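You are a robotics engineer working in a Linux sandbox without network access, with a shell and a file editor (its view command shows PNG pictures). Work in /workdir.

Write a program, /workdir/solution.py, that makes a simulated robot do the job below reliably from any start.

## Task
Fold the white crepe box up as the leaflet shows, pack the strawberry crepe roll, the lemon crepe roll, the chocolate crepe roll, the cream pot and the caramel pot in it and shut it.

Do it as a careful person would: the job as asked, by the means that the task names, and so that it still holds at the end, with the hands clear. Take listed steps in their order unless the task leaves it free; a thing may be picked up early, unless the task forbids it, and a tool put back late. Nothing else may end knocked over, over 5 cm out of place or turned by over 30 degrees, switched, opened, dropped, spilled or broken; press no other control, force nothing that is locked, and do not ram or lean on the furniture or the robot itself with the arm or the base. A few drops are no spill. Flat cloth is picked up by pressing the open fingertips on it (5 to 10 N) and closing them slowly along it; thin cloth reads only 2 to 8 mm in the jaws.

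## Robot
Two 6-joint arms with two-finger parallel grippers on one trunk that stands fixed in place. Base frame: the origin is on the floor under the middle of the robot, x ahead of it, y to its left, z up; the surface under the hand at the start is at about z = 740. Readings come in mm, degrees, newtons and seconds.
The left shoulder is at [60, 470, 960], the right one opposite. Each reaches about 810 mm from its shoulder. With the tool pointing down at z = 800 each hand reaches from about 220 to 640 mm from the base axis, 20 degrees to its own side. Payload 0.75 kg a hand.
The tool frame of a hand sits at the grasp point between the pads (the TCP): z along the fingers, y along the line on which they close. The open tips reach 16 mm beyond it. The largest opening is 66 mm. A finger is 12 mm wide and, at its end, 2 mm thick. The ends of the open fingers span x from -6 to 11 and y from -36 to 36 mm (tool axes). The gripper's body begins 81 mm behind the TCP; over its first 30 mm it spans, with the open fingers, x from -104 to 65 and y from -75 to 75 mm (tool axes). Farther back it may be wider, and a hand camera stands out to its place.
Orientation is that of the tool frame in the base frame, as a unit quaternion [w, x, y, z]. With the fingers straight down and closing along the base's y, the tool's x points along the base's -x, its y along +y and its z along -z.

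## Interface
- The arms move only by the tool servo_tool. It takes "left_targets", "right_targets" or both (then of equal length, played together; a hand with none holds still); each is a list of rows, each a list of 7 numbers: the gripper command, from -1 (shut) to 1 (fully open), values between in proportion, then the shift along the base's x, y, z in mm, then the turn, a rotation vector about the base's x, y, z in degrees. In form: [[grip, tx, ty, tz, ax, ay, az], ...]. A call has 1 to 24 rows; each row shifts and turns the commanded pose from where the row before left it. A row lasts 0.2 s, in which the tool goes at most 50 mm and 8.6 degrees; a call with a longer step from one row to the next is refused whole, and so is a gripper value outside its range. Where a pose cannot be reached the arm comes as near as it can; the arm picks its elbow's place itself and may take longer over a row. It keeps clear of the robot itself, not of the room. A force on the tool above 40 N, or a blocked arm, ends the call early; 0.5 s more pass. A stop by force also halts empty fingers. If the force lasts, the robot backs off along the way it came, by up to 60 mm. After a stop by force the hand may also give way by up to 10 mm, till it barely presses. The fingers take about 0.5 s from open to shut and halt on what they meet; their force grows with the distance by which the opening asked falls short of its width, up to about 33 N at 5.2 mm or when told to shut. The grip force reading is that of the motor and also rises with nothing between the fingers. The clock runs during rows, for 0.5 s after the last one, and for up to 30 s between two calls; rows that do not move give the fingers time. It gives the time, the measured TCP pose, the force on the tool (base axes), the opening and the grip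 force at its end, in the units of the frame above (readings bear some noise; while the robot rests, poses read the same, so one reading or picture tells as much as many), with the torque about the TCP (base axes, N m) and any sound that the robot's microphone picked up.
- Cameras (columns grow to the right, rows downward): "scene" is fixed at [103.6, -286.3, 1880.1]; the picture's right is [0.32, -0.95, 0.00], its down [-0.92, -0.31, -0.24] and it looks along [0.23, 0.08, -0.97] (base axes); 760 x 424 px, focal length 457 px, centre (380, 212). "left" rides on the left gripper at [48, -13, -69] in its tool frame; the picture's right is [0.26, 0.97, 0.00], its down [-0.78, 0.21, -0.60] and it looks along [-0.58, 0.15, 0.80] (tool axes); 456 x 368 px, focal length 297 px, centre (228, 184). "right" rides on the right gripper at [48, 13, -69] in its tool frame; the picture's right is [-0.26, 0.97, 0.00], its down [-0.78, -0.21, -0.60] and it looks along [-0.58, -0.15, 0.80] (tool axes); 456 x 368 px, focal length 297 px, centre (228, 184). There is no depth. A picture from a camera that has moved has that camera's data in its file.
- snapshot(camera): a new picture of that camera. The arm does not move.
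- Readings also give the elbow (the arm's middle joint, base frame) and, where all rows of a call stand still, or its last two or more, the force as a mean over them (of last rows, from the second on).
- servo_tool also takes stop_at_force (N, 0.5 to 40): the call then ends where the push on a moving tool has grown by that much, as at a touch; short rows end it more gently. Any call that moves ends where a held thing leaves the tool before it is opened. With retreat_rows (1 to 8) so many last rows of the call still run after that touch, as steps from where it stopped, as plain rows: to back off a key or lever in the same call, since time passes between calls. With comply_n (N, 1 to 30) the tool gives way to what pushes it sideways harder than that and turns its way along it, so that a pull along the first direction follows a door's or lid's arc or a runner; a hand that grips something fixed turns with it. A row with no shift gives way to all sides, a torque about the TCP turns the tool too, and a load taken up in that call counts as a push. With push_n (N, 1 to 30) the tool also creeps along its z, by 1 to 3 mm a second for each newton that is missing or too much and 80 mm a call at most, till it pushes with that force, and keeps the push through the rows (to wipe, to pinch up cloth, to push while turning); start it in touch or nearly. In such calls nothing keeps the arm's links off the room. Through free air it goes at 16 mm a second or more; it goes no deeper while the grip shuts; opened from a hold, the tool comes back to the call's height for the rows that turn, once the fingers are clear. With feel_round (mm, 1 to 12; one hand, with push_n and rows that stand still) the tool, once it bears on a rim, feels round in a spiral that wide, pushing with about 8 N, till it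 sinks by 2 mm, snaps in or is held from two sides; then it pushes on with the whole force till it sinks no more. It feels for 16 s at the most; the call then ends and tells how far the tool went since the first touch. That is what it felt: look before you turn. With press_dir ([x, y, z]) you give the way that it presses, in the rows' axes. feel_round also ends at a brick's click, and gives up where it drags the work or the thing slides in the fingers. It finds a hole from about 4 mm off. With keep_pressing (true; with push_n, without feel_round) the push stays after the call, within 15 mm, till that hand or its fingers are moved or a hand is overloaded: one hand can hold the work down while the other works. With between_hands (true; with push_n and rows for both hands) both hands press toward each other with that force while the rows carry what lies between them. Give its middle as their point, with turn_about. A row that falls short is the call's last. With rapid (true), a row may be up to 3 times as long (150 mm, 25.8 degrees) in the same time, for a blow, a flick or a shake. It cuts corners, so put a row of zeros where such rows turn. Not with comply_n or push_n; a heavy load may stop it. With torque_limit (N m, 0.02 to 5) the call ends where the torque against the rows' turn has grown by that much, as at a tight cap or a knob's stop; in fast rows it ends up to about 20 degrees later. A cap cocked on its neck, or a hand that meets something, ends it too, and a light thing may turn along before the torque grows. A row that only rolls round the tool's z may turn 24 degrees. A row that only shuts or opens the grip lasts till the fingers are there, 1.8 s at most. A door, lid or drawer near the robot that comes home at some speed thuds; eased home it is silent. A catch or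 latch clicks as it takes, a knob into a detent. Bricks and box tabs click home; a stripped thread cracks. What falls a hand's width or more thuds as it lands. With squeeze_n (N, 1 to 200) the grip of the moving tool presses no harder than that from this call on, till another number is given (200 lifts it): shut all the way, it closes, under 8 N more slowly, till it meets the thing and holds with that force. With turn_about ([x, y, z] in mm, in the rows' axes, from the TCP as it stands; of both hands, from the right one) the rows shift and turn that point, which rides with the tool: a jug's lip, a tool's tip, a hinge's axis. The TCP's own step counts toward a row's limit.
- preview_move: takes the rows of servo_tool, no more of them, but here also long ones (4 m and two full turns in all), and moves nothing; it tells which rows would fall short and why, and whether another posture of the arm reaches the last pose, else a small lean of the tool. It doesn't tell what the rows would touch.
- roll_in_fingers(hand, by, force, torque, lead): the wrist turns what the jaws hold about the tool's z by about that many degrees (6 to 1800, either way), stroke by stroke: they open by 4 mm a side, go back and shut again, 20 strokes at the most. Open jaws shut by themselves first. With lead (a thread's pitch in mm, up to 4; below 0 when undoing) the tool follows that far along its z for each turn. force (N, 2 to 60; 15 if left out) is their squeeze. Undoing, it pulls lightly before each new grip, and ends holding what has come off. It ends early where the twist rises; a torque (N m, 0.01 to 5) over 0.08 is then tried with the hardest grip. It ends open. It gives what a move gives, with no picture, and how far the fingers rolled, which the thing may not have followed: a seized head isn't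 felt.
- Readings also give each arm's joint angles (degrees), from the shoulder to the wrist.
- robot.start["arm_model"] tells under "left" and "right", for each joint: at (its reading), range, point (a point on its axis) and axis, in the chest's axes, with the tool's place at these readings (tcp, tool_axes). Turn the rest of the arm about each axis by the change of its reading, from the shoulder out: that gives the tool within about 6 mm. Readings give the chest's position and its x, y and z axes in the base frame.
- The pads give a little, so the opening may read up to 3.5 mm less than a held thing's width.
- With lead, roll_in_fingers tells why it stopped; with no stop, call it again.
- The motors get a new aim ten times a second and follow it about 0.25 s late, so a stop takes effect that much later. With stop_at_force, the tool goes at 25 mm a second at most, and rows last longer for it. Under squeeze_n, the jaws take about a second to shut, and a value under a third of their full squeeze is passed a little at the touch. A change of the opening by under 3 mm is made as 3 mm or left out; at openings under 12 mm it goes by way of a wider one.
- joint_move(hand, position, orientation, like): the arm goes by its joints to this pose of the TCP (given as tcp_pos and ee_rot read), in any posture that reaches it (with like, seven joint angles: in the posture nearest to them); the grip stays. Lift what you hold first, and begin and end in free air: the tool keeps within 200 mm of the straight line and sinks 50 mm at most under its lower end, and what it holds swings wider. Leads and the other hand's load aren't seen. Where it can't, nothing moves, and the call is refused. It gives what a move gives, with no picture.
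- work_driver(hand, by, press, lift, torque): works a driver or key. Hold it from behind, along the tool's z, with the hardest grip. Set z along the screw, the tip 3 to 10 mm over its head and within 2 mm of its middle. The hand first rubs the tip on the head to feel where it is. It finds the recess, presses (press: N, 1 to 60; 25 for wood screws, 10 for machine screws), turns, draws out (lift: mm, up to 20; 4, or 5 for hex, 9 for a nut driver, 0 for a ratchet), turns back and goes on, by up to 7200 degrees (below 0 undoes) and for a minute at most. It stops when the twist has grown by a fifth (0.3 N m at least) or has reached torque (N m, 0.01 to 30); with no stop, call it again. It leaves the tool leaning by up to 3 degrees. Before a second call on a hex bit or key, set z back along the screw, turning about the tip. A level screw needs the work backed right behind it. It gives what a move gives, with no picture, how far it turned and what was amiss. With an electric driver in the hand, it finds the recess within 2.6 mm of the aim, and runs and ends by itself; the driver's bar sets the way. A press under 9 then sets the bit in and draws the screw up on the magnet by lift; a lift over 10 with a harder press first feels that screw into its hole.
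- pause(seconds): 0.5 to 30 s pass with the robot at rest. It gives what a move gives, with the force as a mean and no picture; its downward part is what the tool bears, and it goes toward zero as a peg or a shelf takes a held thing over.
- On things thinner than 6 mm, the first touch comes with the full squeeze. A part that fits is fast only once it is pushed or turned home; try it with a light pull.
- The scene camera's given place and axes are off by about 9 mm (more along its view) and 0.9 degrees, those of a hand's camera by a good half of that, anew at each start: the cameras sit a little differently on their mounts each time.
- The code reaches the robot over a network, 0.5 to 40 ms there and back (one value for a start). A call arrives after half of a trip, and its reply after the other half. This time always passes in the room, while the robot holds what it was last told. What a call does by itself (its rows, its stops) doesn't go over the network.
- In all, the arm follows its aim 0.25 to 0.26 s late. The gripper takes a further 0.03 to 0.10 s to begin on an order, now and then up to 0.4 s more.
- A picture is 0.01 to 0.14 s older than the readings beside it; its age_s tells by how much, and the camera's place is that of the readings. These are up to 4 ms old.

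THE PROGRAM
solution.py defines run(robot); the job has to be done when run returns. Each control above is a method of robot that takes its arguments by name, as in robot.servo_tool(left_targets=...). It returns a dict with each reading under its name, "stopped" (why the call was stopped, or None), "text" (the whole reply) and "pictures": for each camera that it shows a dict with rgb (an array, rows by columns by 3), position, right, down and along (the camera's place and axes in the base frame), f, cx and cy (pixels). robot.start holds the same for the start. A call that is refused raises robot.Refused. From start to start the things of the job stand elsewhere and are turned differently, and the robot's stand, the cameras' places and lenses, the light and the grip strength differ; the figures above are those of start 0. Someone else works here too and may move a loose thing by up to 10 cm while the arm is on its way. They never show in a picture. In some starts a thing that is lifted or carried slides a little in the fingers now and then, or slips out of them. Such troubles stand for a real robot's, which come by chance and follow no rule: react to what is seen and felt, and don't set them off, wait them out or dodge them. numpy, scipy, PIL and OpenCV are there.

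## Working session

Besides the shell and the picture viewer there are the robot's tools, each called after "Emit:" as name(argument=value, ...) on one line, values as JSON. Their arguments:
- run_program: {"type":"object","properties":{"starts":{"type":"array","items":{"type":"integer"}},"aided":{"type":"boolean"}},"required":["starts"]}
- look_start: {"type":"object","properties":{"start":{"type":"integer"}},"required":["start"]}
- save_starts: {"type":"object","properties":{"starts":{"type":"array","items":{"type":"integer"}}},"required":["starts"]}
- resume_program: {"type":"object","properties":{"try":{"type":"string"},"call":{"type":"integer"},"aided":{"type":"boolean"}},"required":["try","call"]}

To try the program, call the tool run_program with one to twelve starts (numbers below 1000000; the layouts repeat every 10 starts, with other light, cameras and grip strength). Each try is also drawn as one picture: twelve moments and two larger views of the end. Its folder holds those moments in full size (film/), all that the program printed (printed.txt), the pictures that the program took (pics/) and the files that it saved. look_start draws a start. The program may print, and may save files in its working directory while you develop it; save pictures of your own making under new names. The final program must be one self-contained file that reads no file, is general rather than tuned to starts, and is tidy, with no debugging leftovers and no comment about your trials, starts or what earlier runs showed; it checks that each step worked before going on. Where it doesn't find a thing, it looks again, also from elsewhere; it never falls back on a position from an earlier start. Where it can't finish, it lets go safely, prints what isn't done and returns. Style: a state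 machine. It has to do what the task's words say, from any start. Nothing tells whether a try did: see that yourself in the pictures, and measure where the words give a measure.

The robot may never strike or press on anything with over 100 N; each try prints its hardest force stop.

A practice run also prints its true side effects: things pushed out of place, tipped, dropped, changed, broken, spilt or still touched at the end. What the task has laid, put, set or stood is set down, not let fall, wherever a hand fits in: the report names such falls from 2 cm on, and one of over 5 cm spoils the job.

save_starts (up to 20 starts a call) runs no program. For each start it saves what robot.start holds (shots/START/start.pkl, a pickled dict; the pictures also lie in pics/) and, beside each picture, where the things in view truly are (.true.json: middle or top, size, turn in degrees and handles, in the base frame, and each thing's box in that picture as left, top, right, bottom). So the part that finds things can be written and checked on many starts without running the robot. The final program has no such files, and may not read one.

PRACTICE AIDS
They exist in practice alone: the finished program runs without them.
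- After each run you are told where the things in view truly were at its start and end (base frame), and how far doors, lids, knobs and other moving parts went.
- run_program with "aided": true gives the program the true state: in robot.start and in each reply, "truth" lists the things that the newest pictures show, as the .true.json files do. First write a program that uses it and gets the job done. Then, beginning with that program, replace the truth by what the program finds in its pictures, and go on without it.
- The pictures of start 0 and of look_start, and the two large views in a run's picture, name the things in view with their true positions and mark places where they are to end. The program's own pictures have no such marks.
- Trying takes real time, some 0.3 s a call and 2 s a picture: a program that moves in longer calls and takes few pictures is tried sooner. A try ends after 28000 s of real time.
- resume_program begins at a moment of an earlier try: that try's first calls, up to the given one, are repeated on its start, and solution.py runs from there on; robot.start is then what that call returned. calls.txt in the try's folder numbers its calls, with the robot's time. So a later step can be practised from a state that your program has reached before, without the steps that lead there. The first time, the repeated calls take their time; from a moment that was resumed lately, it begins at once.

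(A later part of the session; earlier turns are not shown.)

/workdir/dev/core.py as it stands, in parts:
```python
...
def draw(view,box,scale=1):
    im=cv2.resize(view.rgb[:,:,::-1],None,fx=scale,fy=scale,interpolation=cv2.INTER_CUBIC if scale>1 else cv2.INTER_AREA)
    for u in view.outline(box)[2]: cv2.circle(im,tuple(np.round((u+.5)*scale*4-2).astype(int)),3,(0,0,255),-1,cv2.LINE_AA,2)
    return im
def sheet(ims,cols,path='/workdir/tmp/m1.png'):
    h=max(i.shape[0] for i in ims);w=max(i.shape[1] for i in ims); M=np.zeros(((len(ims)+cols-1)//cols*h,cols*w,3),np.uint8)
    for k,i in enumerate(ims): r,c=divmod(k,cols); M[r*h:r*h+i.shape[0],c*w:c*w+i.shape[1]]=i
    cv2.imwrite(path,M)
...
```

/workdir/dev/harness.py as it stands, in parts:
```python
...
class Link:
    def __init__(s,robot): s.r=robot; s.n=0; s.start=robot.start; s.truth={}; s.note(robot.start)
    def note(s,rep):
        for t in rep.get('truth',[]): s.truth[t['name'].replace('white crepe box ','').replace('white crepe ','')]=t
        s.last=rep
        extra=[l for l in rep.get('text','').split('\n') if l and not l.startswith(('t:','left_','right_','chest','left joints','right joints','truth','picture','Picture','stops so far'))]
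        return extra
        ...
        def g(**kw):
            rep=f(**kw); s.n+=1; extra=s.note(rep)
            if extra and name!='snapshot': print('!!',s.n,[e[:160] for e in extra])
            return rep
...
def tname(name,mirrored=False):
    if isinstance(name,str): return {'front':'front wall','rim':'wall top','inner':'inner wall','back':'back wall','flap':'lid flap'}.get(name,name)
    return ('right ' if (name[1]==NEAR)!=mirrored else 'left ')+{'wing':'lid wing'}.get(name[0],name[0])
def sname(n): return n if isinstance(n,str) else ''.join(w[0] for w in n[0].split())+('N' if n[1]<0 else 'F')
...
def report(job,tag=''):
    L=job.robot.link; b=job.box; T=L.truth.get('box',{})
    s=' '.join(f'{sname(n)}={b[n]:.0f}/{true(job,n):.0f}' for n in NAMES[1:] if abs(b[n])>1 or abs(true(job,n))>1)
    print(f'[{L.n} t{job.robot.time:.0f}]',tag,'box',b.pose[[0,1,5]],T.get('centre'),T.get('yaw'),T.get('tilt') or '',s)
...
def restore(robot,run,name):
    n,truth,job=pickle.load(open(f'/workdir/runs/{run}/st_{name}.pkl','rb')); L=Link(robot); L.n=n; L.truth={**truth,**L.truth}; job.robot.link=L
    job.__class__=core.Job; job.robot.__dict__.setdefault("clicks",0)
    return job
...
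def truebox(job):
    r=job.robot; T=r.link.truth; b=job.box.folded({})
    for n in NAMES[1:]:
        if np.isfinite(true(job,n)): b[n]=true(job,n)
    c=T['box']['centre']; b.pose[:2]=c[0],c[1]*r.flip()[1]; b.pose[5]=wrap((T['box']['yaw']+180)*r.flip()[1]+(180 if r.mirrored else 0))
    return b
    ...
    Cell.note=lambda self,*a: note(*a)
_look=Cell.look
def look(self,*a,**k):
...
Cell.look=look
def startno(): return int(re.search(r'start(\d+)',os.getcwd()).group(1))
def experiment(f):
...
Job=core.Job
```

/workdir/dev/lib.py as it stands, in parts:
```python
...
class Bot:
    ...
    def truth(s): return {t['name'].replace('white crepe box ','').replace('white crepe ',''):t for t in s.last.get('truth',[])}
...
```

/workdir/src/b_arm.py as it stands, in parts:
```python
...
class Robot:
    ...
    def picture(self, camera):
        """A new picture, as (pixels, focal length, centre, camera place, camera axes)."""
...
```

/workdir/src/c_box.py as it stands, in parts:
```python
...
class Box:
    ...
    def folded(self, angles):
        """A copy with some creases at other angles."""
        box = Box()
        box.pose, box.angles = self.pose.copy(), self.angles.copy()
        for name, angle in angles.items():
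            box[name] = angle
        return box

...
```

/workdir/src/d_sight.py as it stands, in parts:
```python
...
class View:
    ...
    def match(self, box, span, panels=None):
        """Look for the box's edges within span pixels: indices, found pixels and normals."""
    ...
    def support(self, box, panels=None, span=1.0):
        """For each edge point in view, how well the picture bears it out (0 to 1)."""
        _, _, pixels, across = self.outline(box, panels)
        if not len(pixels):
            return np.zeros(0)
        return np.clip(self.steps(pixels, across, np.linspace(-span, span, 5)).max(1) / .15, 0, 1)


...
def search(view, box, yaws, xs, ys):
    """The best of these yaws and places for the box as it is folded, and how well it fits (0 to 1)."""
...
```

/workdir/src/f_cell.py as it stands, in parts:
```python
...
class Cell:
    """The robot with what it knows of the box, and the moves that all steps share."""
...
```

```bash
cd /workdir; python3 - <<'E'
s=open('dev/harness.py').read()
a=s.index('_look=Cell.look'); b=s.index('def startno')
s=s[:a]+'''ASSIST=[True]
_update=Cell.update
def update(self,views,**k):
    prior=self.box.folded({}); L=self.robot.link; n=L.n; T=L.truth; err=None
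    try: _update(self,views,**k)
    except Trouble as e: err=e
    if 'box' in T: pickle.dump(dict(views=[slim(v) for v in views],prior=prior,args=k,truth=truebox(self),post=self.box.folded({}),fresh=L.fresh),open(f'look_{n:04d}.pkl','wb'))
    sheet([draw(v,self.box) for v in views],len(views),f'look_{n:04d}.jpg')
    report(self,'look '+' '.join('%s%d:%.2f'%((v.arm.name if v.arm else 's')[0],len(s),s.mean() if len(s) else 0) for v in views for s in [v.support(self.box)]))
    if err: raise err
    if ASSIST[0] and 'box' in T:
        t=truebox(self)
        for nm in NAMES[1:]:
            if tname(nm,self.robot.mirrored) in L.fresh and abs(t[nm]-self.box[nm])>8:
                print('ASSIST',sname(nm),round(self.box[nm]),t[nm]); self.box[nm]=t[nm]
    return views
Cell.update=update
def slim(v):
    import copy
    v=copy.copy(v); v.light=None; return v
def fat(v):
    v.light=np.log(v.rgb.astype(np.float32).mean(2)+25); return v
_step=core.Job.step
def step(self,state):
    L=self.robot.link; self.state=state
    keep=(self.chart,self.bare,self.overhead,self.clutter); self.chart=self.bare=self.overhead=self.clutter=None
    self.robot.link=None; pickle.dump((L.n,L.truth,self),open(f'st_{L.n}.pkl','wb')); self.robot.link=L
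    self.chart,self.bare,self.overhead,self.clutter=keep
    print(f'== {state} call {L.n} t {self.robot.time:.0f}')
    try: return _step(self,state)
    except Trouble as e:
        print('TROUBLE',L.n,' < '.join(f.name for f in traceback.extract_tb(e.__traceback__)[:1:-1])); report(self); raise
core.Job.step=step
def resume(robot,run,call):
    j=restore(robot,run,call); j.run(j.state); final(j)
def final(j):
    L=j.robot.link; j.robot.picture('scene'); report(j,'END')
    print('ITEMS',[(k.split()[0],t['centre'],t.get('tilt')) for k,t in L.truth.items() if k.endswith(('roll','pot'))])
'''+s[b:]
s=s.replace("""        for t in rep.get('truth',[]): s.truth[t['name'].replace('white crepe box ','').replace('white crepe ','')]=t
""","""        if 'truth' in rep:
            new={t['name'].replace('white crepe box ','').replace('white crepe ',''):t for t in rep['truth']}; s.truth.update(new)
            s.fresh=set(new)|(s.fresh if rep.get('t')==s.when else set()); s.when=rep.get('t')
""").replace("s.truth={}; s.note","s.truth={}; s.fresh=set(); s.when=-1; s.note")
open('dev/harness.py','w').write(s)
E
cat > solution.py <<'E'
import sys; sys.path.insert(0,'/workdir/dev')
from harness import *
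@experiment
def run(robot):
    j=Job(Link(robot)); j.run(); final(j)
E
cat > tmp/sum.sh <<'E'
#!/bin/bash
# summary of the newest run (or run $1)
N=${1:-$(ls -d /workdir/runs/* | xargs -n1 basename | cut -d_ -f1 | sort -n | tail -1)}
for R in /workdir/runs/${N}_*; do echo "## $(basename $R)"; python3 - $R <<'P'
import sys,re,itertools
L=open(sys.argv[1]+'/log.txt').read().split('\n')
st=[l.split() for l in L if l.startswith('== ')]
print(' '.join(f'{k}x{len(g)}@{g[0][3]}' for k,g in ((k,list(g)) for k,g in itertools.groupby(st,key=lambda s:s[1]))))
for i,l in enumerate(L):
    if l.startswith('TROUBLE'): print('  ',l[8:70],'|',L[i+2][:110])
    if l.startswith(('Not done','Traceback')) or 'Error' in l: print('  ',l[:150])
    if '] END' in l: print('  ',l[:260])
A=[l[7:] for l in L if l.startswith('ASSIST')]
if A: print('   assist',len(A),'; '.join(A)[:200])
P
done
E
chmod +x tmp/sum.sh; python3 -c "
import sys; sys.path.insert(0,'/workdir/dev')
from harness import *"
```

```text
(no output)
```

Emit:
run_program(starts=[0,2,3,5,8,1], aided=true)

```text
start 0: the program ran to its end; ended at 939 s after 587 calls; force stops 1, the hardest at 40 N; side effects: none; picture: runs/101_start0/film.png
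truly, at the start (base frame, mm): white crepe box middle [397.0, 154.0, 741.0], turned 178.0 degrees; strawberry crepe roll middle [451.0, 466.0, 750.0], turned -32.0 degrees; white crepe box inside top [397.0, 152.0, 743.0], turned 178.0 degrees; lemon crepe roll middle [654.0, 356.0, 750.0], turned -144.0 degrees; chocolate crepe roll middle [624.0, -430.0, 750.0], turned -144.0 degrees; cream pot middle [348.0, -395.0, 750.0], turned -99.0 degrees; caramel pot middle [328.0, -513.0, 750.0], turned -80.0 degrees; white crepe box right lid wing middle [271.0, -107.0, 741.0], turned to 0.0 degrees (shut 90.0, open 0.0); white crepe box lid middle [389.0, -107.0, 741.0], turned to 0.0 degrees (shut 90.0, open 0.0); white crepe box lid flap middle [385.0, -231.0, 741.0], turned to 0.0 degrees (shut 90.0, open 0.0); white crepe box right side middle [269.0, 158.0, 741.0], turned to 0.0 degrees (shut 90.0, open 0.0); white crepe box right front ear middle [273.0, 290.0, 741.0], turned to -0.0 degrees (shut 90.0, open 0.0); white crepe box front wall middle [401.0, 287.0, 741.0], turned to -0.0 degrees (shut 90.0, open 0.0); white crepe box right back ear middle [265.0, 25.0, 741.0], turned to 0.0 degrees (shut 90.0, open 0.0); white crepe box back wall middle [393.0, 21.0, 741.0], turned to -0.0 degrees (shut 90.0, open 0.0); white crepe box left lid wing middle [507.0, -115.0, 741.0], turned to 0.0 degrees (shut 90.0, open 0.0)
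truly, at the end (base frame, mm): white crepe box middle [379.0, 1.0, 741.0], turned 179.0 degrees; strawberry crepe roll middle [451.0, 466.0, 750.0], turned -32.0 degrees; white crepe box inside top [379.0, 0.0, 743.0], turned 179.0 degrees; lemon crepe roll middle [654.0, 356.0, 750.0], turned -144.0 degrees; chocolate crepe roll middle [534.0, -524.0, 750.0], turned 177.0 degrees; cream pot middle [418.0, -503.0, 750.0], turned -121.0 degrees; caramel pot middle [328.0, -513.0, 750.0], turned -80.0 degrees; white crepe box lid flap middle [373.0, -383.0, 742.0], turned to 0.2 degrees (shut 90.0, open 0.0); white crepe box right lid wing middle [257.0, -262.0, 742.0], turned to 0.3 degrees (shut 90.0, open 0.0)
truly, parts that move: white crepe box right lid wing turns from 90 (shut) to 0 (open) degrees: 0 at the start, 0 to 0.4 on the way, 0.3 at the end; white crepe box lid turns from 90 (shut) to 0 (open) degrees: 0 at the start, -0.2 to 0.2 on the way, 0 at the end; white crepe box lid flap turns from 90 (shut) to 0 (open) degrees: 0 at the start, 0 to 0.2 on the way, 0.2 at the end; white crepe box right side turns from 90 (shut) to 0 (open) degrees: 0 at the start, 0 to 141.9 on the way, 85.1 at the end; white crepe box right front ear turns from 90 (shut) to 0 (open) degrees: -0 at the start, -12.5 to 158.2 on the way, 85.7 at the end; white crepe box front wall turns from 90 (shut) to 0 (open) degrees: -0 at the start, -0.2 to 90.5 on the way, 52.1 at the end; white crepe box right back ear turns from 90 (shut) to 0 (open) degrees: 0 at the start, -1 to 158.1 on the way, 84.4 at the end; white crepe box back wall turns from 90 (shut) to 0 (open) degrees: -0 at the start, -1 to 0.6 on the way, -0 at the end

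start 2: the program ran to its end; ended at 626 s after 392 calls; force stops 1, the hardest at 40 N; side effects: none; picture: runs/101_start2/film.png
truly, at the start (base frame, mm): white crepe box middle [447.0, -49.0, 741.0], turned 2.0 degrees; strawberry crepe roll middle [435.0, 433.0, 750.0], turned -143.0 degrees; lemon crepe roll middle [591.0, 417.0, 750.0], turned -131.0 degrees; chocolate crepe roll middle [347.0, -393.0, 750.0], turned -29.0 degrees; cream pot middle [344.0, -538.0, 750.0], turned 166.0 degrees; caramel pot middle [474.0, -521.0, 750.0], turned -147.0 degrees; white crepe box left back ear middle [314.0, 79.0, 741.0], turned to 0.0 degrees (shut 90.0, open 0.0); white crepe box back wall middle [442.0, 85.0, 741.0], turned to -0.0 degrees (shut 90.0, open 0.0); white crepe box left lid wing middle [319.0, 212.0, 741.0], turned to 0.0 degrees (shut 90.0, open 0.0); white crepe box inner wall middle [455.0, -241.0, 741.0], turned to 0.0 degrees (shut 90.0, open 0.0); white crepe box left side middle [319.0, -54.0, 741.0], turned to 0.0 degrees (shut 90.0, open 0.0); white crepe box lid middle [437.0, 213.0, 741.0], turned to 0.0 degrees (shut 90.0, open 0.0); white crepe box wall top middle [454.0, -212.0, 741.0], turned to -0.0 degrees (shut 90.0, open 0.0); white crepe box front wall middle [453.0, -182.0, 741.0], turned to -0.0 degrees (shut 90.0, open 0.0); white crepe box left front ear middle [325.0, -186.0, 741.0], turned to -0.0 degrees (shut 90.0, open 0.0); white crepe box right front ear middle [580.0, -176.0, 741.0], turned to -0.0 degrees (shut 90.0, open 0.0)
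truly, at the end (base frame, mm): white crepe box middle [376.0, -5.0, 742.0], turned -3.0 degrees; strawberry crepe roll middle [424.0, 517.0, 750.0], turned -150.0 degrees; white crepe box inside top [376.0, -3.0, 743.0], turned -3.0 degrees; lemon crepe roll middle [523.0, 516.0, 750.0], turned -120.0 degrees; chocolate crepe roll middle [497.0, -443.0, 750.0], turned -1.0 degrees; cream pot middle [344.0, -538.0, 750.0], turned 166.0 degrees; caramel pot middle [474.0, -521.0, 750.0], turned -147.0 degrees; white crepe box lid flap middle [395.0, 379.0, 742.0], turned to 0.2 degrees (shut 90.0, open 0.0); white crepe box left lid wing middle [271.0, 266.0, 742.0], turned to 0.7 degrees (shut 90.0, open 0.0)
truly, parts that move: white crepe box left back ear turns from 90 (shut) to 0 (open) degrees: 0 at the start, -1.7 to 155.2 on the way, 82.4 at the end; white crepe box back wall turns from 90 (shut) to 0 (open) degrees: -0 at the start, -0.8 to 1.2 on the way, -0 at the end; white crepe box left lid wing turns from 90 (shut) to 0 (open) degrees: 0 at the start, 0 to 0.9 on the way, 0.7 at the end; white crepe box inner wall turns from 90 (shut) to 0 (open) degrees: 0 at the start, -0.5 to 125.3 on the way, 69 at the end; white crepe box left side turns from 90 (shut) to 0 (open) degrees: 0 at the start, 0 to 134.8 on the way, 80.5 at the end; white crepe box lid turns from 90 (shut) to 0 (open) degrees: 0 at the start, -0.1 to 0.2 on the way, 0 at the end; white crepe box wall top turns from 90 (shut) to 0 (open) degrees: -0 at the start, -0 to 10.6 on the way, 1.1 at the end; white crepe box front wall turns from 90 (shut) to 0 (open) degrees: -0 at the start, -0.2 to 2 on the way, 0.4 at the end

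start 3: the program ran to its end; ended at 1410 s after 951 calls; force stops 2, the hardest at 40 N; side effects: none; picture: runs/101_start3/film.png
truly, at the start (base frame, mm): white crepe box middle [446.0, 94.0, 741.0], turned -174.0 degrees; strawberry crepe roll middle [510.0, 460.0, 750.0], turned 2.0 degrees; white crepe box inside top [446.0, 93.0, 743.0], turned -174.0 degrees; lemon crepe roll middle [376.0, 347.0, 750.0], turned 18.0 degrees; chocolate crepe roll middle [641.0, -338.0, 750.0], turned 161.0 degrees; cream pot middle [482.0, -394.0, 750.0], turned 10.0 degrees; caramel pot middle [545.0, -498.0, 750.0], turned -169.0 degrees; white crepe box right side middle [319.0, 81.0, 741.0], turned to 0.0 degrees (shut 90.0, open 0.0); white crepe box right back ear middle [332.0, -51.0, 741.0], turned to 0.0 degrees (shut 90.0, open 0.0); white crepe box right lid wing middle [356.0, -181.0, 741.0], turned to 0.0 degrees (shut 90.0, open 0.0); white crepe box right front ear middle [305.0, 213.0, 741.0], turned to -0.0 degrees (shut 90.0, open 0.0); white crepe box back wall middle [460.0, -38.0, 741.0], turned to -0.0 degrees (shut 90.0, open 0.0); white crepe box front wall middle [433.0, 227.0, 741.0], turned to -0.0 degrees (shut 90.0, open 0.0); white crepe box lid middle [473.0, -166.0, 741.0], turned to 0.0 degrees (shut 90.0, open 0.0); white crepe box wall top middle [430.0, 257.0, 741.0], turned to -0.0 degrees (shut 90.0, open 0.0); white crepe box inner wall middle [427.0, 286.0, 741.0], turned to 0.0 degrees (shut 90.0, open 0.0)
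truly, at the end (base frame, mm): white crepe box middle [386.0, -10.0, 742.0], turned -180.0 degrees; strawberry crepe roll middle [510.0, 460.0, 750.0], turned 2.0 degrees; white crepe box inside top [386.0, -11.0, 743.0], turned -180.0 degrees; lemon crepe roll middle [376.0, 481.0, 750.0], turned 60.0 degrees; chocolate crepe roll middle [390.0, -601.0, 750.0], turned 180.0 degrees; cream pot middle [389.0, -504.0, 750.0], turned 41.0 degrees; white crepe box left lid wing middle [483.0, -274.0, 763.0], turned to 89.4 degrees (shut 90.0, open 0.0); white crepe box lid middle [386.0, -271.0, 741.0], turned to 0.1 degrees (shut 90.0, open 0.0); white crepe box lid flap middle [386.0, -394.0, 742.0], turned to 0.4 degrees (shut 90.0, open 0.0); white crepe box left back ear middle [459.0, -116.0, 769.0], turned to 82.8 degrees (shut 90.0, open 0.0); white crepe box back wall middle [386.0, -143.0, 742.0], turned to -0.1 degrees (shut 90.0, open 0.0); white crepe box right lid wing middle [291.0, -275.0, 763.0], turned to 95.4 degrees (shut 90.0, open 0.0); white crepe box right back ear middle [313.0, -116.0, 769.0], turned to 84.5 degrees (shut 90.0, open 0.0); white crepe box left side middle [488.0, -10.0, 768.0], turned to 88.8 degrees (shut 90.0, open 0.0); white crepe box right side middle [284.0, -10.0, 768.0], turned to 88.8 degrees (shut 90.0, open 0.0); white crepe box left front ear middle [458.0, 94.0, 769.0], turned to 89.6 degrees (shut 90.0, open 0.0)
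truly, parts that move: white crepe box right side turns from 90 (shut) to 0 (open) degrees: 0 at the start, -0.1 to 141.5 on the way, 88.8 at the end; white crepe box right back ear turns from 90 (shut) to 0 (open) degrees: 0 at the start, -11.9 to 157.3 on the way, 84.5 at the end; white crepe box right lid wing turns from 90 (shut) to 0 (open) degrees: 0 at the start, -0.3 to 166.3 on the way, 95.4 at the end; white crepe box right front ear turns from 90 (shut) to 0 (open) degrees: -0 at the start, -11.6 to 155.2 on the way, 82.6 at the end; white crepe box back wall turns from 90 (shut) to 0 (open) degrees: -0 at the start, -1.3 to 0.7 on the way, -0.1 at the end; white crepe box front wall turns from 90 (shut) to 0 (open) degrees: -0 at the start, -0.2 to 90.5 on the way, 89.5 at the end; white crepe box lid turns from 90 (shut) to 0 (open) degrees: 0 at the start, -0.2 to 0.6 on the way, 0.1 at the end; white crepe box wall top turns from 90 (shut) to 0 (open) degrees: -0 at the start, -0.2 to 83 on the way, 81.7 at the end

start 5: the program ran to its end; ended at 798 s after 482 calls; force stops 0; side effects: none; picture: runs/101_start5/film.png
truly, at the start (base frame, mm): white crepe box middle [403.0, 8.0, 741.0], turned 158.0 degrees; strawberry crepe roll middle [324.0, 419.0, 750.0], turned 125.0 degrees; white crepe box inside top [402.0, 6.0, 743.0], turned 158.0 degrees; lemon crepe roll middle [626.0, 372.0, 750.0], turned 5.0 degrees; chocolate crepe roll middle [392.0, -511.0, 750.0], turned 166.0 degrees; cream pot middle [566.0, -303.0, 750.0], turned -111.0 degrees; caramel pot middle [695.0, -282.0, 750.0], turned -39.0 degrees; white crepe box right front ear middle [333.0, 179.0, 741.0], turned to -0.0 degrees (shut 90.0,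 open 0.0); white crepe box lid middle [305.0, -234.0, 741.0], turned to 0.0 degrees (shut 90.0, open 0.0); white crepe box left lid wing middle [413.0, -282.0, 741.0], turned to 0.0 degrees (shut 90.0, open 0.0); white crepe box right side middle [284.0, 56.0, 741.0], turned to 0.0 degrees (shut 90.0, open 0.0); white crepe box back wall middle [353.0, -116.0, 741.0], turned to -0.0 degrees (shut 90.0, open 0.0); white crepe box front wall middle [452.0, 132.0, 741.0], turned to -0.0 degrees (shut 90.0, open 0.0); white crepe box wall top middle [463.0, 159.0, 741.0], turned to -0.0 degrees (shut 90.0, open 0.0); white crepe box left back ear middle [472.0, -163.0, 741.0], turned to 0.0 degrees (shut 90.0, open 0.0); white crepe box inner wall middle [474.0, 187.0, 741.0], turned to 0.0 degrees (shut 90.0, open 0.0)
truly, at the end (base frame, mm): white crepe box middle [395.0, -13.0, 741.0], turned -173.0 degrees; strawberry crepe roll middle [327.0, 517.0, 750.0], turned 150.0 degrees; white crepe box inside top [395.0, -14.0, 743.0], turned -173.0 degrees; lemon crepe roll middle [559.0, 431.0, 750.0], turned 4.0 degrees; chocolate crepe roll middle [392.0, -511.0, 750.0], turned 166.0 degrees; cream pot middle [519.0, -505.0, 750.0], turned -41.0 degrees; caramel pot middle [695.0, -282.0, 750.0], turned -39.0 degrees; white crepe box lid flap middle [443.0, -395.0, 742.0], turned to 0.6 degrees (shut 90.0, open 0.0); white crepe box right lid wing middle [311.0, -290.0, 742.0], turned to 0.8 degrees (shut 90.0, open 0.0)
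truly, parts that move: white crepe box right front ear turns from 90 (shut) to 0 (open) degrees: -0 at the start, -13.3 to 158.2 on the way, 85.4 at the end; white crepe box lid turns from 90 (shut) to 0 (open) degrees: 0 at the start, -0.1 to 0.7 on the way, -0 at the end; white crepe box left lid wing turns from 90 (shut) to 0 (open) degrees: 0 at the start, 0 to 0.5 on the way, 0.3 at the end; white crepe box right side turns from 90 (shut) to 0 (open) degrees: 0 at the start, 0 to 142.3 on the way, 85.3 at the end; white crepe box back wall turns from 90 (shut) to 0 (open) degrees: -0 at the start, -0.8 to 5.5 on the way, 0 at the end; white crepe box front wall turns from 90 (shut) to 0 (open) degrees: -0 at the start, -1.1 to 91.5 on the way, 51.7 at the end; white crepe box wall top turns from 90 (shut) to 0 (open) degrees: -0 at the start, -0 to 59.9 on the way, 33.7 at the end; white crepe box left back ear turns from 90 (shut) to 0 (open) degrees: 0 at the start, -2.8 to 157.9 on the way, 82.9 at the end

start 8: the program ran to its end; ended at 895 s after 543 calls; force stops 0; side effects: none; picture: runs/101_start8/film.png
truly, at the start (base frame, mm): white crepe box middle [338.0, 122.0, 741.0], turned 162.0 degrees; strawberry crepe roll middle [322.0, 466.0, 750.0], turned -99.0 degrees; white crepe box inside top [338.0, 120.0, 743.0], turned 162.0 degrees; lemon crepe roll middle [511.0, 485.0, 750.0], turned 174.0 degrees; chocolate crepe roll middle [416.0, -287.0, 750.0], turned -11.0 degrees; cream pot middle [601.0, -288.0, 750.0], turned 13.0 degrees; caramel pot middle [353.0, -364.0, 750.0], turned -43.0 degrees; white crepe box front wall middle [380.0, 249.0, 741.0], turned to -0.0 degrees (shut 90.0, open 0.0); white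 crepe box wall top middle [389.0, 277.0, 741.0], turned to -0.0 degrees (shut 90.0, open 0.0); white crepe box left side middle [460.0, 82.0, 741.0], turned to 0.0 degrees (shut 90.0, open 0.0); white crepe box left front ear middle [501.0, 208.0, 741.0], turned to -0.0 degrees (shut 90.0, open 0.0); white crepe box inner wall middle [398.0, 305.0, 741.0], turned to -0.0 degrees (shut 90.0, open 0.0); white crepe box right side middle [217.0, 162.0, 741.0], turned to 0.0 degrees (shut 90.0, open 0.0); white crepe box right front ear middle [258.0, 288.0, 741.0], turned to -0.0 degrees (shut 90.0, open 0.0); white crepe box back wall middle [297.0, -5.0, 741.0], turned to -0.0 degrees (shut 90.0, open 0.0); white crepe box left back ear middle [419.0, -44.0, 741.0], turned to 0.0 degrees (shut 90.0, open 0.0)
truly, at the end (base frame, mm): white crepe box middle [389.0, 6.0, 742.0], turned 178.0 degrees; strawberry crepe roll middle [322.0, 466.0, 750.0], turned -99.0 degrees; white crepe box inside top [389.0, 5.0, 743.0], turned 178.0 degrees; lemon crepe roll middle [511.0, 485.0, 750.0], turned 174.0 degrees; chocolate crepe roll middle [340.0, -501.0, 750.0], turned 1.0 degrees; cream pot middle [461.0, -501.0, 750.0], turned -18.0 degrees; caramel pot middle [338.0, -579.0, 750.0], turned -92.0 degrees; white crepe box lid flap middle [376.0, -378.0, 742.0], turned to 0.4 degrees (shut 90.0, open 0.0); white crepe box right lid wing middle [262.0, -254.0, 742.0], turned to 0.6 degrees (shut 90.0, open 0.0)
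truly, parts that move: white crepe box front wall turns from 90 (shut) to 0 (open) degrees: -0 at the start, -0.4 to 91.1 on the way, 52.5 at the end; white crepe box wall top turns from 90 (shut) to 0 (open) degrees: -0 at the start, -0.6 to 73.8 on the way, 41.7 at the end; white crepe box left side turns from 90 (shut) to 0 (open) degrees: 0 at the start, 0 to 138.8 on the way, 83.8 at the end; white crepe box left front ear turns from 90 (shut) to 0 (open) degrees: -0 at the start, -6.6 to 159.8 on the way, 84.5 at the end; white crepe box inner wall turns from 90 (shut) to 0 (open) degrees: -0 at the start, -0.5 to 128 on the way, 71.4 at the end; white crepe box right side turns from 90 (shut) to 0 (open) degrees: 0 at the start, 0 to 141 on the way, 84.5 at the end; white crepe box right front ear turns from 90 (shut) to 0 (open) degrees: -0 at the start, -10.6 to 156.5 on the way, 83.4 at the end; white crepe box back wall turns from 90 (shut) to 0 (open) degrees: -0 at the start, -1.5 to 0.7 on the way, -0 at the end

start 1: the program ran to its end; ended at 1056 s after 655 calls; force stops 0; side effects: none; picture: runs/101_start1/film.png
truly, at the start (base frame, mm): white crepe box middle [487.0, -20.0, 741.0], turned -178.0 degrees; strawberry crepe roll middle [384.0, 328.0, 750.0], turned -49.0 degrees; white crepe box inside top [487.0, -22.0, 743.0], turned -178.0 degrees; lemon crepe roll middle [609.0, 349.0, 750.0], turned -95.0 degrees; chocolate crepe roll middle [735.0, -402.0, 750.0], turned 110.0 degrees; cream pot middle [339.0, -415.0, 750.0], turned -160.0 degrees; caramel pot middle [585.0, -493.0, 750.0], turned 176.0 degrees; white crepe box right lid wing middle [378.0, -289.0, 741.0], turned to 0.0 degrees (shut 90.0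, open 0.0); white crepe box lid middle [496.0, -281.0, 741.0], turned to 0.0 degrees (shut 90.0, open 0.0); white crepe box right front ear middle [354.0, 108.0, 741.0], turned to -0.0 degrees (shut 90.0, open 0.0); white crepe box right back ear middle [363.0, -157.0, 741.0], turned to 0.0 degrees (shut 90.0, open 0.0); white crepe box lid flap middle [500.0, -405.0, 741.0], turned to 0.0 degrees (shut 90.0, open 0.0); white crepe box back wall middle [491.0, -153.0, 741.0], turned to -0.0 degrees (shut 90.0, open 0.0); white crepe box right side middle [358.0, -25.0, 741.0], turned to 0.0 degrees (shut 90.0, open 0.0); white crepe box left lid wing middle [614.0, -281.0, 741.0], turned to 0.0 degrees (shut 90.0, open 0.0); white crepe box front wall middle [482.0, 113.0, 741.0], turned to -0.0 degrees (shut 90.0, open 0.0)
truly, at the end (base frame, mm): white crepe box middle [398.0, 15.0, 741.0], turned -179.0 degrees; strawberry crepe roll middle [433.0, 63.0, 753.0], turned -84.0 degrees; white crepe box inside top [398.0, 14.0, 743.0], turned -179.0 degrees; lemon crepe roll middle [391.0, 70.0, 756.0], turned -89.0 degrees; chocolate crepe roll middle [325.0, 62.0, 753.0], turned -75.0 degrees; cream pot middle [353.0, -526.0, 750.0], turned -100.0 degrees; caramel pot middle [585.0, -493.0, 750.0], turned 176.0 degrees; white crepe box lid flap middle [402.0, -352.0, 763.0], turned to 76.9 degrees (shut 90.0, open 0.0); white crepe box right lid wing middle [304.0, -251.0, 763.0], turned to 92.3 degrees (shut 90.0, open 0.0)
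truly, parts that move: white crepe box right lid wing turns from 90 (shut) to 0 (open) degrees: 0 at the start, -0.1 to 164.2 on the way, 92.3 at the end; white crepe box lid turns from 90 (shut) to 0 (open) degrees: 0 at the start, -0.1 to 0.2 on the way, -0 at the end; white crepe box right front ear turns from 90 (shut) to 0 (open) degrees: -0 at the start, -14.3 to 156.7 on the way, 66.5 at the end; white crepe box right back ear turns from 90 (shut) to 0 (open) degrees: 0 at the start, -1 to 157.6 on the way, 82.9 at the end; white crepe box lid flap turns from 90 (shut) to 0 (open) degrees: 0 at the start, 0 to 140.5 on the way, 76.9 at the end; white crepe box back wall turns from 90 (shut) to 0 (open) degrees: -0 at the start, -1 to 0.4 on the way, 0 at the end; white crepe box right side turns from 90 (shut) to 0 (open) degrees: 0 at the start, -0.1 to 142.8 on the way, 72.8 at the end; white crepe box left lid wing turns from 90 (shut) to 0 (open) degrees: 0 at the start, 0 to 172 on the way, 97.6 at the end
```

```bash
cd /workdir; tmp/sum.sh
```

```text
## 101_start0
surveyx1@0 make_roomx1@30 far_sidex8@68 near_sidex3@221 inner_wallx3@282 earsx3@329 front_wallx3@375
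   435 front_wall | front_wall: the front wall has not latched
   499 front_wall | front_wall: the front wall has not latched
   577 front_wall | front_wall: the front wall has not latched
   Not done: stopped at front_wall.
   [587 t939] END box [374.5   7.5  -0.4] [379.0, 1.0, 741.0] 179.0  front=52/52 rim=37/37 inner=77/77 sN=86/85 feN=85/86 beN=85/84 sF=85/84 feF=83/84 beF=83/83
   assist 10 rim 58 49.1; front 88 52.0; rim 81 27.0; inner 98 78.0; front 71 52.4; rim 81 38.9; inner 98 75.6; front 27 52.1; rim 81 36.7; inner 98 76.8
## 101_start1
surveyx1@0 make_roomx1@30 far_sidex3@88 near_sidex2@152 inner_wallx3@200 earsx3@248 front_wallx1@295 lid_edgesx13@356 packingx6@558
   574 play < move < carry < pack < packing | packing: what the fingers held has left them
   644 set_aside < pack < packing | packing: there is no way to move the chocolate crepe roll aside
   650 set_aside < pack < packing | packing: there is no way to move the chocolate crepe roll aside
   Not done: stopped at packing.
   [655 t1055] END box [378.8  63.4   2.5] [398.0, 15.0, 741.0] -179.0  front=52/37 rim=34/28 inner=73/73 flap=77/77 sN=83/73 feN=83/66 beN=79/83 wN=95/92 sF=84/83 feF=84/78 beF=82/83 wF=99/98
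   assist 7 rim 58 41.2; front 38 84.9; rim 81 33.9; front 85 51.8; inner 98 73.3; flap 21 47.2; flap 98 77.0
## 101_start2
surveyx1@0 make_roomx1@31 far_sidex5@90 near_sidex4@184 inner_wallx3@275 earsx4@325
   227 play < move < pinch < raise_wall < near_side | near_side: the move was stopped: stopped in row 3 (right hand): the force on the tool passed its limit at 40 N
   365 move < fold_ears < ears | ears: the left arm does not reach [467. -61. 795.]
   380 move < fold_ears < ears | ears: the right arm does not reach [471.  70. 794.]
   387 swing < fold_ears < ears | ears: the left arm does not reach [ 506. -137.  855.]
   Not done: stopped at ears.
   [392 t626] END box [374.    2.5   2.6] [376.0, -5.0, 742.0] -3.0  rim=-0/1 inner=70/69 sN=80/80 feN=85/84 beN=76/82 sF=78/78 feF=84/84
   assist 2 sF 4 22.3; sN 23 36.5
## 101_start3
surveyx1@0 make_roomx1@30 far_sidex5@89 near_sidex3@204 inner_wallx3@268 earsx3@331 front_wallx2@377 lid_edgesx30@493
   437 front_wall | front_wall: the front wall has not latched
   737 play < move < pinch < lid_edges | lid_edges: the move was stopped: stopped in row 5 (right hand): the force on the tool passed its limit at 40 N
   772 play < move < hem < lid_edges | lid_edges: the move was stopped: stopped in row 24 (right hand): the force on the tool passed its limit at 40 
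   Not done: stopped at lid_edges.
   [951 t1410] END box [389.8  -7.8   0.4] [386.0, -10.0, 742.0] -180.0  front=95/90 rim=81/82 inner=98/97 sN=85/89 feN=90/83 beN=84/84 wN=90/95 sF=85/89 feF=85/90 beF=84/83 wF=90/89
   assist 11 rim 58 34.6; feN 79 89.9; front 95 52.0; rim 81 29.8; inner 98 74.4; wN 8 21.9; wN 37 13.6; wN -1 9.1; wN 1 9.2; wN 23 8.9; wF 6 15.1
## 101_start5
surveyx1@0 make_roomx2@30 far_sidex5@87 near_sidex3@178 inner_wallx4@239 earsx3@301 front_wallx3@347
   78 pick < carry < set_aside < clear_way < make_room | make_room: the fingers have missed the lemon crepe roll
   372 move < seat_tabs < front_wall | front_wall: the right arm does not reach [303.  20. 857.]
   398 move < seat_tabs < front_wall | front_wall: the right arm does not reach [305.  18. 857.]
   472 front_wall | front_wall: the front wall has not latched
   Not done: stopped at front_wall.
   [482 t797] END box [392.3  -8.9   8. ] [395.0, -13.0, 741.0] -173.0  front=52/52 rim=34/34 inner=73/72 sN=88/85 feN=83/85 beN=83/82 sF=82/82 feF=83/85 beF=84/83
   assist 10 feF 93 83.5; front 90 50.8; rim 58 15.7; inner 121 72.0; front 90 51.4; rim 58 25.3; inner 121 72.2; front 93 51.7; rim 81 33.7; inner 98 72.6
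## 101_start8
surveyx1@0 make_roomx1@30 far_sidex4@88 near_sidex3@163 inner_wallx3@226 earsx3@286 front_wallx3@333
   392 front_wall | front_wall: the front wall has not latched
   454 front_wall | front_wall: the front wall has not latched
   533 front_wall | front_wall: the front wall has not latched
   Not done: stopped at front_wall.
   [543 t894] END box [389.5   5.7  -2.5] [389.0, 6.0, 742.0] 178.0  front=53/52 rim=42/42 inner=71/71 sN=86/84 feN=84/83 beN=83/84 sF=85/84 feF=84/84 beF=84/83
   assist 13 sF -1 22.3; rim 57 43.9; front 90 78.6; rim 81 27.3; front 79 51.4; inner 98 72.1; rim 58 47.4; front 77 52.2; rim 81 39.8; inner 98 72.2; front 92 52.5; rim 81 41.7; inner 98 71.4
```

```bash
cd /workdir; for s in 0 1 2 3 5 8; do R=runs/101_start$s; echo $s $(stat -c %y $R/st_0.pkl | cut -c12-19) $(stat -c %y $R/log.txt | cut -c12-19) $(stat -c %y $R/film.png | cut -c12-19) $(ls $R/pics/*.png | wc -l) pics; done; ls -l --time-style=full-iso runs/101_start3/st_*.pkl | awk '{print substr($7,1,8), $9}' | sort | sed 's/runs.101_start3.//' | awk 'NR%4==1' | tr '\n' ' '; echo; awk '/== front_wall/{n++} n==1' runs/101_start0/log.txt | cut -c1-210 | sed 's/ex \[[^]]*\]//' | head -40
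```

```text
0 21:11:48 21:42:00 00:00:00 88 pics
1 21:11:50 21:44:35 00:00:00 108 pics
2 21:12:10 21:30:00 00:00:00 76 pics
3 21:11:50 21:53:35 00:00:00 133 pics
5 21:12:13 21:35:50 00:00:00 80 pics
8 21:11:50 21:40:18 00:00:00 86 pics
21:11:50 st_0.pkl 21:17:24 st_141.pkl 21:22:00 st_241.pkl 21:25:19 st_302.pkl 21:34:06 st_446.pkl 21:39:04 st_549.pkl 21:40:42 st_602.pkl 21:42:04 st_649.pkl 21:43:31 st_705.pkl 21:46:23 st_778.pkl 21:49:15 st_842.pkl 21:51:41 st_907.pkl 
== front_wall call 375 t 580
[383 t591] look l81:0.39 box [376.7   5.8   3.4] [380.0, 1.0, 741.0] -178.0  rim=-0/1 inner=74/74 sN=86/85 feN=85/86 beN=85/85 sF=84/87 feF=83/83 beF=84/85
[387] under l at [419.4 156.2 765.3] err [5.3 7.8 1.3] F [-9.8 11.1 13.1]  op 65.6 front=0.4 rim=1.1 inner=73.5 sN=84.9 feN=85.6 feF=82.8
[388] lifted l at [417.3 101.7 824.4] err [ 1.7 -4.4  5.9] F [-5.6  7.8  6.7]  op 65.6 front=78.9 rim=1.1 inner=73.4 sN=84.9 feN=87.9 feF=88.2
[390 t602] look l29:0.54 box [374.5   8.4   2.4] [380.0, 1.0, 741.0] -178.0  front=37/36 rim=-0/1 inner=74/73 sN=86/85 feN=85/86 beN=85/85 sF=84/86 feF=83/83 beF=84/85
[393] in l at [414.  135.8 786.4] err [-0.4  0.8 -1.3] F [ 5.8 -2.9 -6.8]  op 65.6 front=35.6 rim=1.1 inner=73.4 sN=84.9 feN=85.7 feF=82.8
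[394] up l at [414.2  90.1 809.2] err [-1.6 -3.6  2.6] F [-4.9  8.6  3.4]  op 66.0 front=90.1 rim=1.1 inner=73.4 sN=84.9 feN=89.7 feF=89.7
[394] holder r at [419.8 -12.4 740. ] err [ 0.6  0.2 -0.1] F [ 1.5 -3.3 27. ]  op 0.0
[396] fork 120 l at [413.2  98.7 780.8] err [-2.6 -0.6 -1.9] F [-6.2  6.3  4.2]  op 37.2 front=87.0 rim=6.0 inner=119.2 sN=84.9 feN=89.2 feF=89.2
[397] fork 150 l at [412.6 101.  765.9] err [-2.9 -4.3 -1. ] F [ 2.6 -4.7  7.4]  op 26.4 front=90.4 rim=16.6 inner=132.0 sN=84.9 feN=89.9 feF=89.9
[398] fork 175 l at [412.1 107.2 759.8] err [-3.  -5.1  0.7] F [ 3.3 -7.2 -0.3]  op 13.2 front=90.5 rim=47.4 inner=124.1 sN=84.9 feN=89.9 feF=89.9
[399] shut l at [412.1 107.4 759.8] err [-3.  -6.5  1.5] F [  8.4 -10.8  -4.1]  op 13.6 front=90.4 rim=48.1 inner=123.4 sN=84.9 feN=89.9 feF=89.9
[402 t628] look r7:0.64 box [375.3   6.    2.7] [379.0, 5.0, 741.0] -179.0  front=90/90 rim=58/49 inner=121/123 sN=86/88 feN=85/90 beN=85/85 sF=84/88 feF=83/90 beF=84/84
ASSIST rim 58 49.1
[408] pressed 13.6 r at [305.9  98.1 772.5] err [ -4.4 -10.9 -24.5] F [ 0.  -2.1 19.2]  op 0.0 front=90.4 rim=49.2 inner=122.5 sN=88.2 feN=89.9 feF=89.9
[410] loose 16.8 r at [305.6  98.2 772.3] err [ -4.8 -10.8 -24.7] F [-1.7 -2.1 17.6]  op 0.0 front=90.4 rim=43.2 inner=123.8 sN=88.0 feN=89.9 feF=89.9
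[418] pressed 16.8 r at [308.8  99.3 771.7] err [ -1.5 -11.7 -25.3] F [-0.8 -0.8  9.3]  op 0.0 front=90.4 rim=43.4 inner=123.6 sN=88.0 feN=89.9 feF=89.9
[420] loose 16.8 r at [308.8  99.3 771.7] err [ -1.5 -11.7 -25.3] F [-0.3 -0.4  8.8]  op 0.0 front=90.4 rim=43.5 inner=123.6 sN=88.0 feN=89.9 feF=89.9
[428] pressed 16.8 r at [308.7  95.1 771.4] err [ -1.7 -12.  -25.6] F [1.7 3.8 8.9]  op 0.0 front=90.4 rim=43.5 inner=123.6 sN=88.1 feN=89.9 feF=89.9
[430] loose 16.8 r at [308.7  95.  771.3] err [ -1.7 -12.1 -25.7] F [0.7 3.8 8.6]  op 0.0 front=90.4 rim=43.5 inner=123.6 sN=88.1 feN=89.9 feF=89.9
[435 t682] look l34:0.18 box [381.9   8.    1.9] [382.0, 5.0, 741.0] -179.0  front=88/52 rim=81/27 inner=98/78 sN=86/85 feN=85/86 beN=85/85 sF=84/84 feF=83/83 beF=84/84
ASSIST front 88 52.0
ASSIST rim 81 27.0
ASSIST inner 98 78.0
TROUBLE 435 front_wall
[435 t682]  box [381.9   8.    1.9] [382.0, 5.0, 741.0] -179.0  front=52/52 rim=27/27 inner=78/78 sN=86/85 feN=85/86 beN=85/85 sF=84/84 feF=83/83 beF=84/84
front_wall: the front wall has not latched
[444 t697] look s430:0.80 box [378.3  11.7   2. ] [382.0, 5.0, 741.0] -179.0  front=52/52 rim=27/27 inner=78/77 sN=86/85 feN=85/86 beN=85/85 sF=84/84 feF=83/83 beF=84/84
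```

```bash
cd /workdir; cat > tmp/lg.py <<'E'
import sys,re
# lg.py run from to [regex]
run,a,b=sys.argv[1],int(sys.argv[2]),int(sys.argv[3]); pat=sys.argv[4] if len(sys.argv)>4 else '.'; keep=sys.argv[5].split(',') if len(sys.argv)>5 else None
n=0
for l in open(f'/workdir/runs/{run}/log.txt'):
    m=re.match(r'\[(\d+)|== \w+ call (\d+)',l)
    if m: n=int(m[1] or m[2])
    if a<=n<=b and re.search(pat,l):
        l=re.sub(r'ex \[[^]]*\]','',l.rstrip()); l=re.sub(r', 74\d\.0\]',']',l); l=re.sub(r'\.0\b','',l)
        if keep is not None: l=re.sub(r' (\w+)=\S+',lambda m:m[0] if m[1] in keep else '',l)
        l=re.sub(r'(?<=\d\d)\.\d?(?=[ \]])','',l)
        print(re.sub(r'\[ ','[',re.sub(r' +',' ',l))[:200])
E
python3 tmp/lg.py 101_start0 68 221 'squeezed|landed|rolled|look|drag|bent' sF | cut -c1-130 | head -60; python3 tmp/lg.py 101_start5 30 87 'round|held|over|set down|TROUBLE|!!' x
```

```text
[68 t102] look s477:0.99 box [392 158 -1.5] [397, 154] 178
[70 t105] look s477:0.99 box [392 158 -1.5] [397, 154] 178
[72 t113] look l23:1.00 box [389 157 -0.4] [397, 154] 178
[77] drag [-9. -6. -4. 0.] l at [374 176 744] err [9.2 6. 3.1] F [7.4 -0.3 4.2] op 0
[78] drag [-4. -3. -0. 3.] l at [368 173 744] err [11 8.2 3.2] F [8.9 1.5 5.8] op 0
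[82 t123] look l43:1.00 r50:1.00 box [376 141 -2.2] [379, 136] 178
[84 t126] look l107:1.00 box [376 142 -2.1] [379, 136] 178
[92] landed 742 741 l at [505 210 742] err [0.4 0.5 0.7] F [9.3 -4.8 30] op 65 sF=0.1
[93] squeezed 743 741 l at [502 210 742] err [-0.1 0.4 0.2] F [3. -0.7 15] op 60 sF=0.4
[95] squeezed 743 741 l at [504 210 742] err [1.8 0.7 0.5] F [11 -4.8 15] op 53 sF=0.6
[96] rolled 12 l at [503 210 748] err [-0.6 0.9 0.4] F [9.8 -5.2 16] op 52 sF=13.9
[97] rolled 24 l at [500 211 752] err [-1.6 1.2 -0.6] F [6.8 -3.2 17] op 48 sF=0
[98] rolled 50 l at [492 210 760] err [-2.4 0.3 -2.2] F [4.7 -1.1 23 ] op 47 sF=0
[103 t151] look l106:1.00 box [367 139 -0.3] [370, 134] 179 sF=2/0
[111] landed 742 741 l at [493 211 742 ] err [-0.2 1.1 0.7] F [-0.5 1.9 25] op 65 sF=0.1
[112] squeezed 743 741 l at [491 211 742] err [0.2 0.9 0.5] F [8.2 -3.5 16 ] op 61 sF=0.3
[114] squeezed 743 741 l at [493 212 742] err [2. 1.9 0.5] F [12 -5.1 15] op 51 sF=0.5
[118 t168] look l104:1.00 box [359 137 0.4] [363, 133] -180 sF=3/1
[126] landed 742 741 l at [486 211 741] err [0.4 1.5 0.6] F [-5.6 4.5 26] op 66 sF=0.9
[127] squeezed 743 741 l at [483 211 742] err [0.7 1.2 0.4] F [6.7 -1.5 20 ] op 61 sF=1.5
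[129] squeezed 743 741 l at [486 211 742] err [2.2 1.5 0.9] F [12 -5.8 17] op 53 sF=1
[130] rolled 12 l at [485 211 748] err [-0.2 1.5 0.5] F [8.5 -4. 21] op 52 sF=13.7
[131] rolled 24 l at [484 211 753] err [0.5 1.2 0.3] F [7.1 -4. 21] op 50 sF=25.1
[132] rolled 50 l at [476 210 762] err [-0.6 0.3 -0.1] F [2.7 2.3 27] op 50 sF=51
[137 t193] look l112:0.99 box [359 138 0.4] [363, 132] -180 sF=22/21
[142] landed 743 745 l at [481 211 744] err [-0.9 0.4 0.6] F [-9.2 5.7 26] op 66 sF=20.8
[143] squeezed 742 745 l at [480 211 744 ] err [0.1 0.4 -0.1] F [6.4 -1.6 19] op 55 sF=22.2
[144] rolled 12 l at [479 211 749] err [0.4 0.6 0.2] F [10 -6.8 18] op 51 sF=35.6
[145] rolled 24 l at [476 211 755 ] err [-0.1 0.5 0.2] F [9.4 -5.8 18] op 50 sF=48.8
[146] rolled 50 l at [467 211 762] err [-0.3 0.1 -0.3] F [4.1 -1.6 26] op 48 sF=23.6
[151 t212] look l111:1.00 box [353 136 0. ] [357, 133] 180 sF=20/18
[156] landed 743 745 l at [475 210 744] err [-2.8 1.3 0.9] F [-2.5 1.4 29] op 65 sF=17.7
[157] squeezed 743 745 l at [475 210 744] err [-0.7 1.3 0.3] F [4.8 -1.3 18] op 52 sF=20.1
[158] rolled 12 l at [473 210 749] err [-0.2 1.3 0.2] F [9.9 -4. 17] op 49 sF=32.4
[159] rolled 24 l at [471 210 755] err [-0.4 1.2 0.6] F [8.3 -4.1 16] op 49 sF=44.8
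[160] rolled 50 l at [463 209 763] err [-0.6 0.8 0.2] F [1.5 -0.3 27] op 48 sF=23.9
[165 t230] look l109:1.00 box [347 135 0.6] [351, 132] -180 sF=19/18
[170] landed 743 745 l at [469 210 744] err [-1.5 1.7 0.6] F [-6.3 3.7 27] op 66 sF=17.8
[171] squeezed 743 745 l at [468 210 744] err [-0.5 1.7 0.3] F [1.9 0.1 16] op 52 sF=19.8
[172] rolled 12 l at [467 210 749] err [0.6 1.6 0.1] F [8.7 -3.3 18] op 49 sF=32.4
[173] rolled 24 l at [465 210 754] err [0.4 1.7 0.2] F [5.8 -3.4 19] op 48 sF=44.9
[174] rolled 50 l at [456 209 762] err [-1.4 0.8 -0.2] F [-1.4 -0.3 29] op 48 sF=24.2
[179 t248] look l110:1.00 box [338 134 1.1] [341, 130] -179 sF=20/18
[181 t253] look s477:0.99 box [338 134 1.1] [341, 130] -179 sF=20/18
[183 t260] look l4:1.00 box [337 135 1.2] [341, 130] -179 sF=20/18
[188] drag [2. 2. 3. 1.] l at [363 167 743] err [-1.6 -2.2 2.4] F [-10 7.7 19] op 0
[192 t268] look l37:1.00 r52:0.97 box [366 134 -0.8] [369, 132] 179 sF=20/18
[194 t272] look l114:1.00 box [366 138 -0.8] [369, 132] 179 sF=20/18
[199] landed 743 745 l at [487 209 744] err [-4. 0.3 0.6] F [-0.7 2.2 26] op 66 sF=17.8
[200] squeezed 743 745 l at [486 209 744] err [-2.8 0.7 0.2] F [6.6 -2.4 15] op 50 sF=20.4
[201] rolled 12 l at [483 210 749] err [-1.7 1.3 0.4] F [10 -4.4 14 ] op 47 sF=33.1
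[202] rolled 24 l at [481 209 754] err [-2.1 1.1 0.4] F [6.1 -4.5 15] op 47 sF=45.2
[203] rolled 50 l at [472 209 763 ] err [-3.5 0.5 0.3] F [-1. 0.7 27] op 47 sF=69.3
[208 t292] look l106:0.93 box [357 135 0.5] [360, 131] -180 sF=33/32
[210 t292] look l110:0.94 box [354 136 0.5] [360, 131] -180 sF=33/32
[216] bent l at [436 213 754] err [1.6 4.7 -3.6] F [4.3 -2.2 14] op 3.2 sF=136.5
[221 t329] look l114:0.82 box [353 136 0.5] [355, 133] -180 sF=86/83
[38] round cream pot [570 -297 752] r at [568 -298 745] err [-1.1 -0.6 -0.8] F [2.6 1.3 2. ] op 65.9
[39] held 4.8 r at [566 -299 739] err [-2.9 -2.2 -6.2] F [5.9 1.9 2.2] op 38.9
[42] over [0. 8. 0.] r at [521 -505 776] err [1. -4.1 -3. ] F [-9.2 -0.2 2. ] op 38.9
[47] set down r at [521 -502 749] err [1.6 -1.9 1.7] F [-0.4 -0.3 2.4] op 50
[58] round strawberry crepe roll [317 420 752] l at [317 420 745] err [0.1 0.6 -0.1] F [-4.9 1.7 2.1] op 55.1
[59] held 2.1 l at [317 420 745] err [0.4 0.9 -0.3] F [-4.6 0.8 2.2] op 28.1
[62] over [4. -2. 0.] l at [320 520 767] err [0.4 0.4 1.5] F [-5.8 -0.5 0.5] op 28.1
[67] set down l at [318 519 746] err [-1.2 -0.8 -0.9] F [-2.1 0.8 2.4] op 38.9
[77] round lemon crepe roll [618 378 752] l at [621 378 748 ] err [-0.2 0.1 0.6] F [-6.8 0.7 5.3] op 55.1
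[78] held 17 l at [622 378 747] err [0.8 0.3 0.2] F [-5.3 1.2 3.8] op 0
TROUBLE 78 pick < carry < set_aside < clear_way < make_room
```

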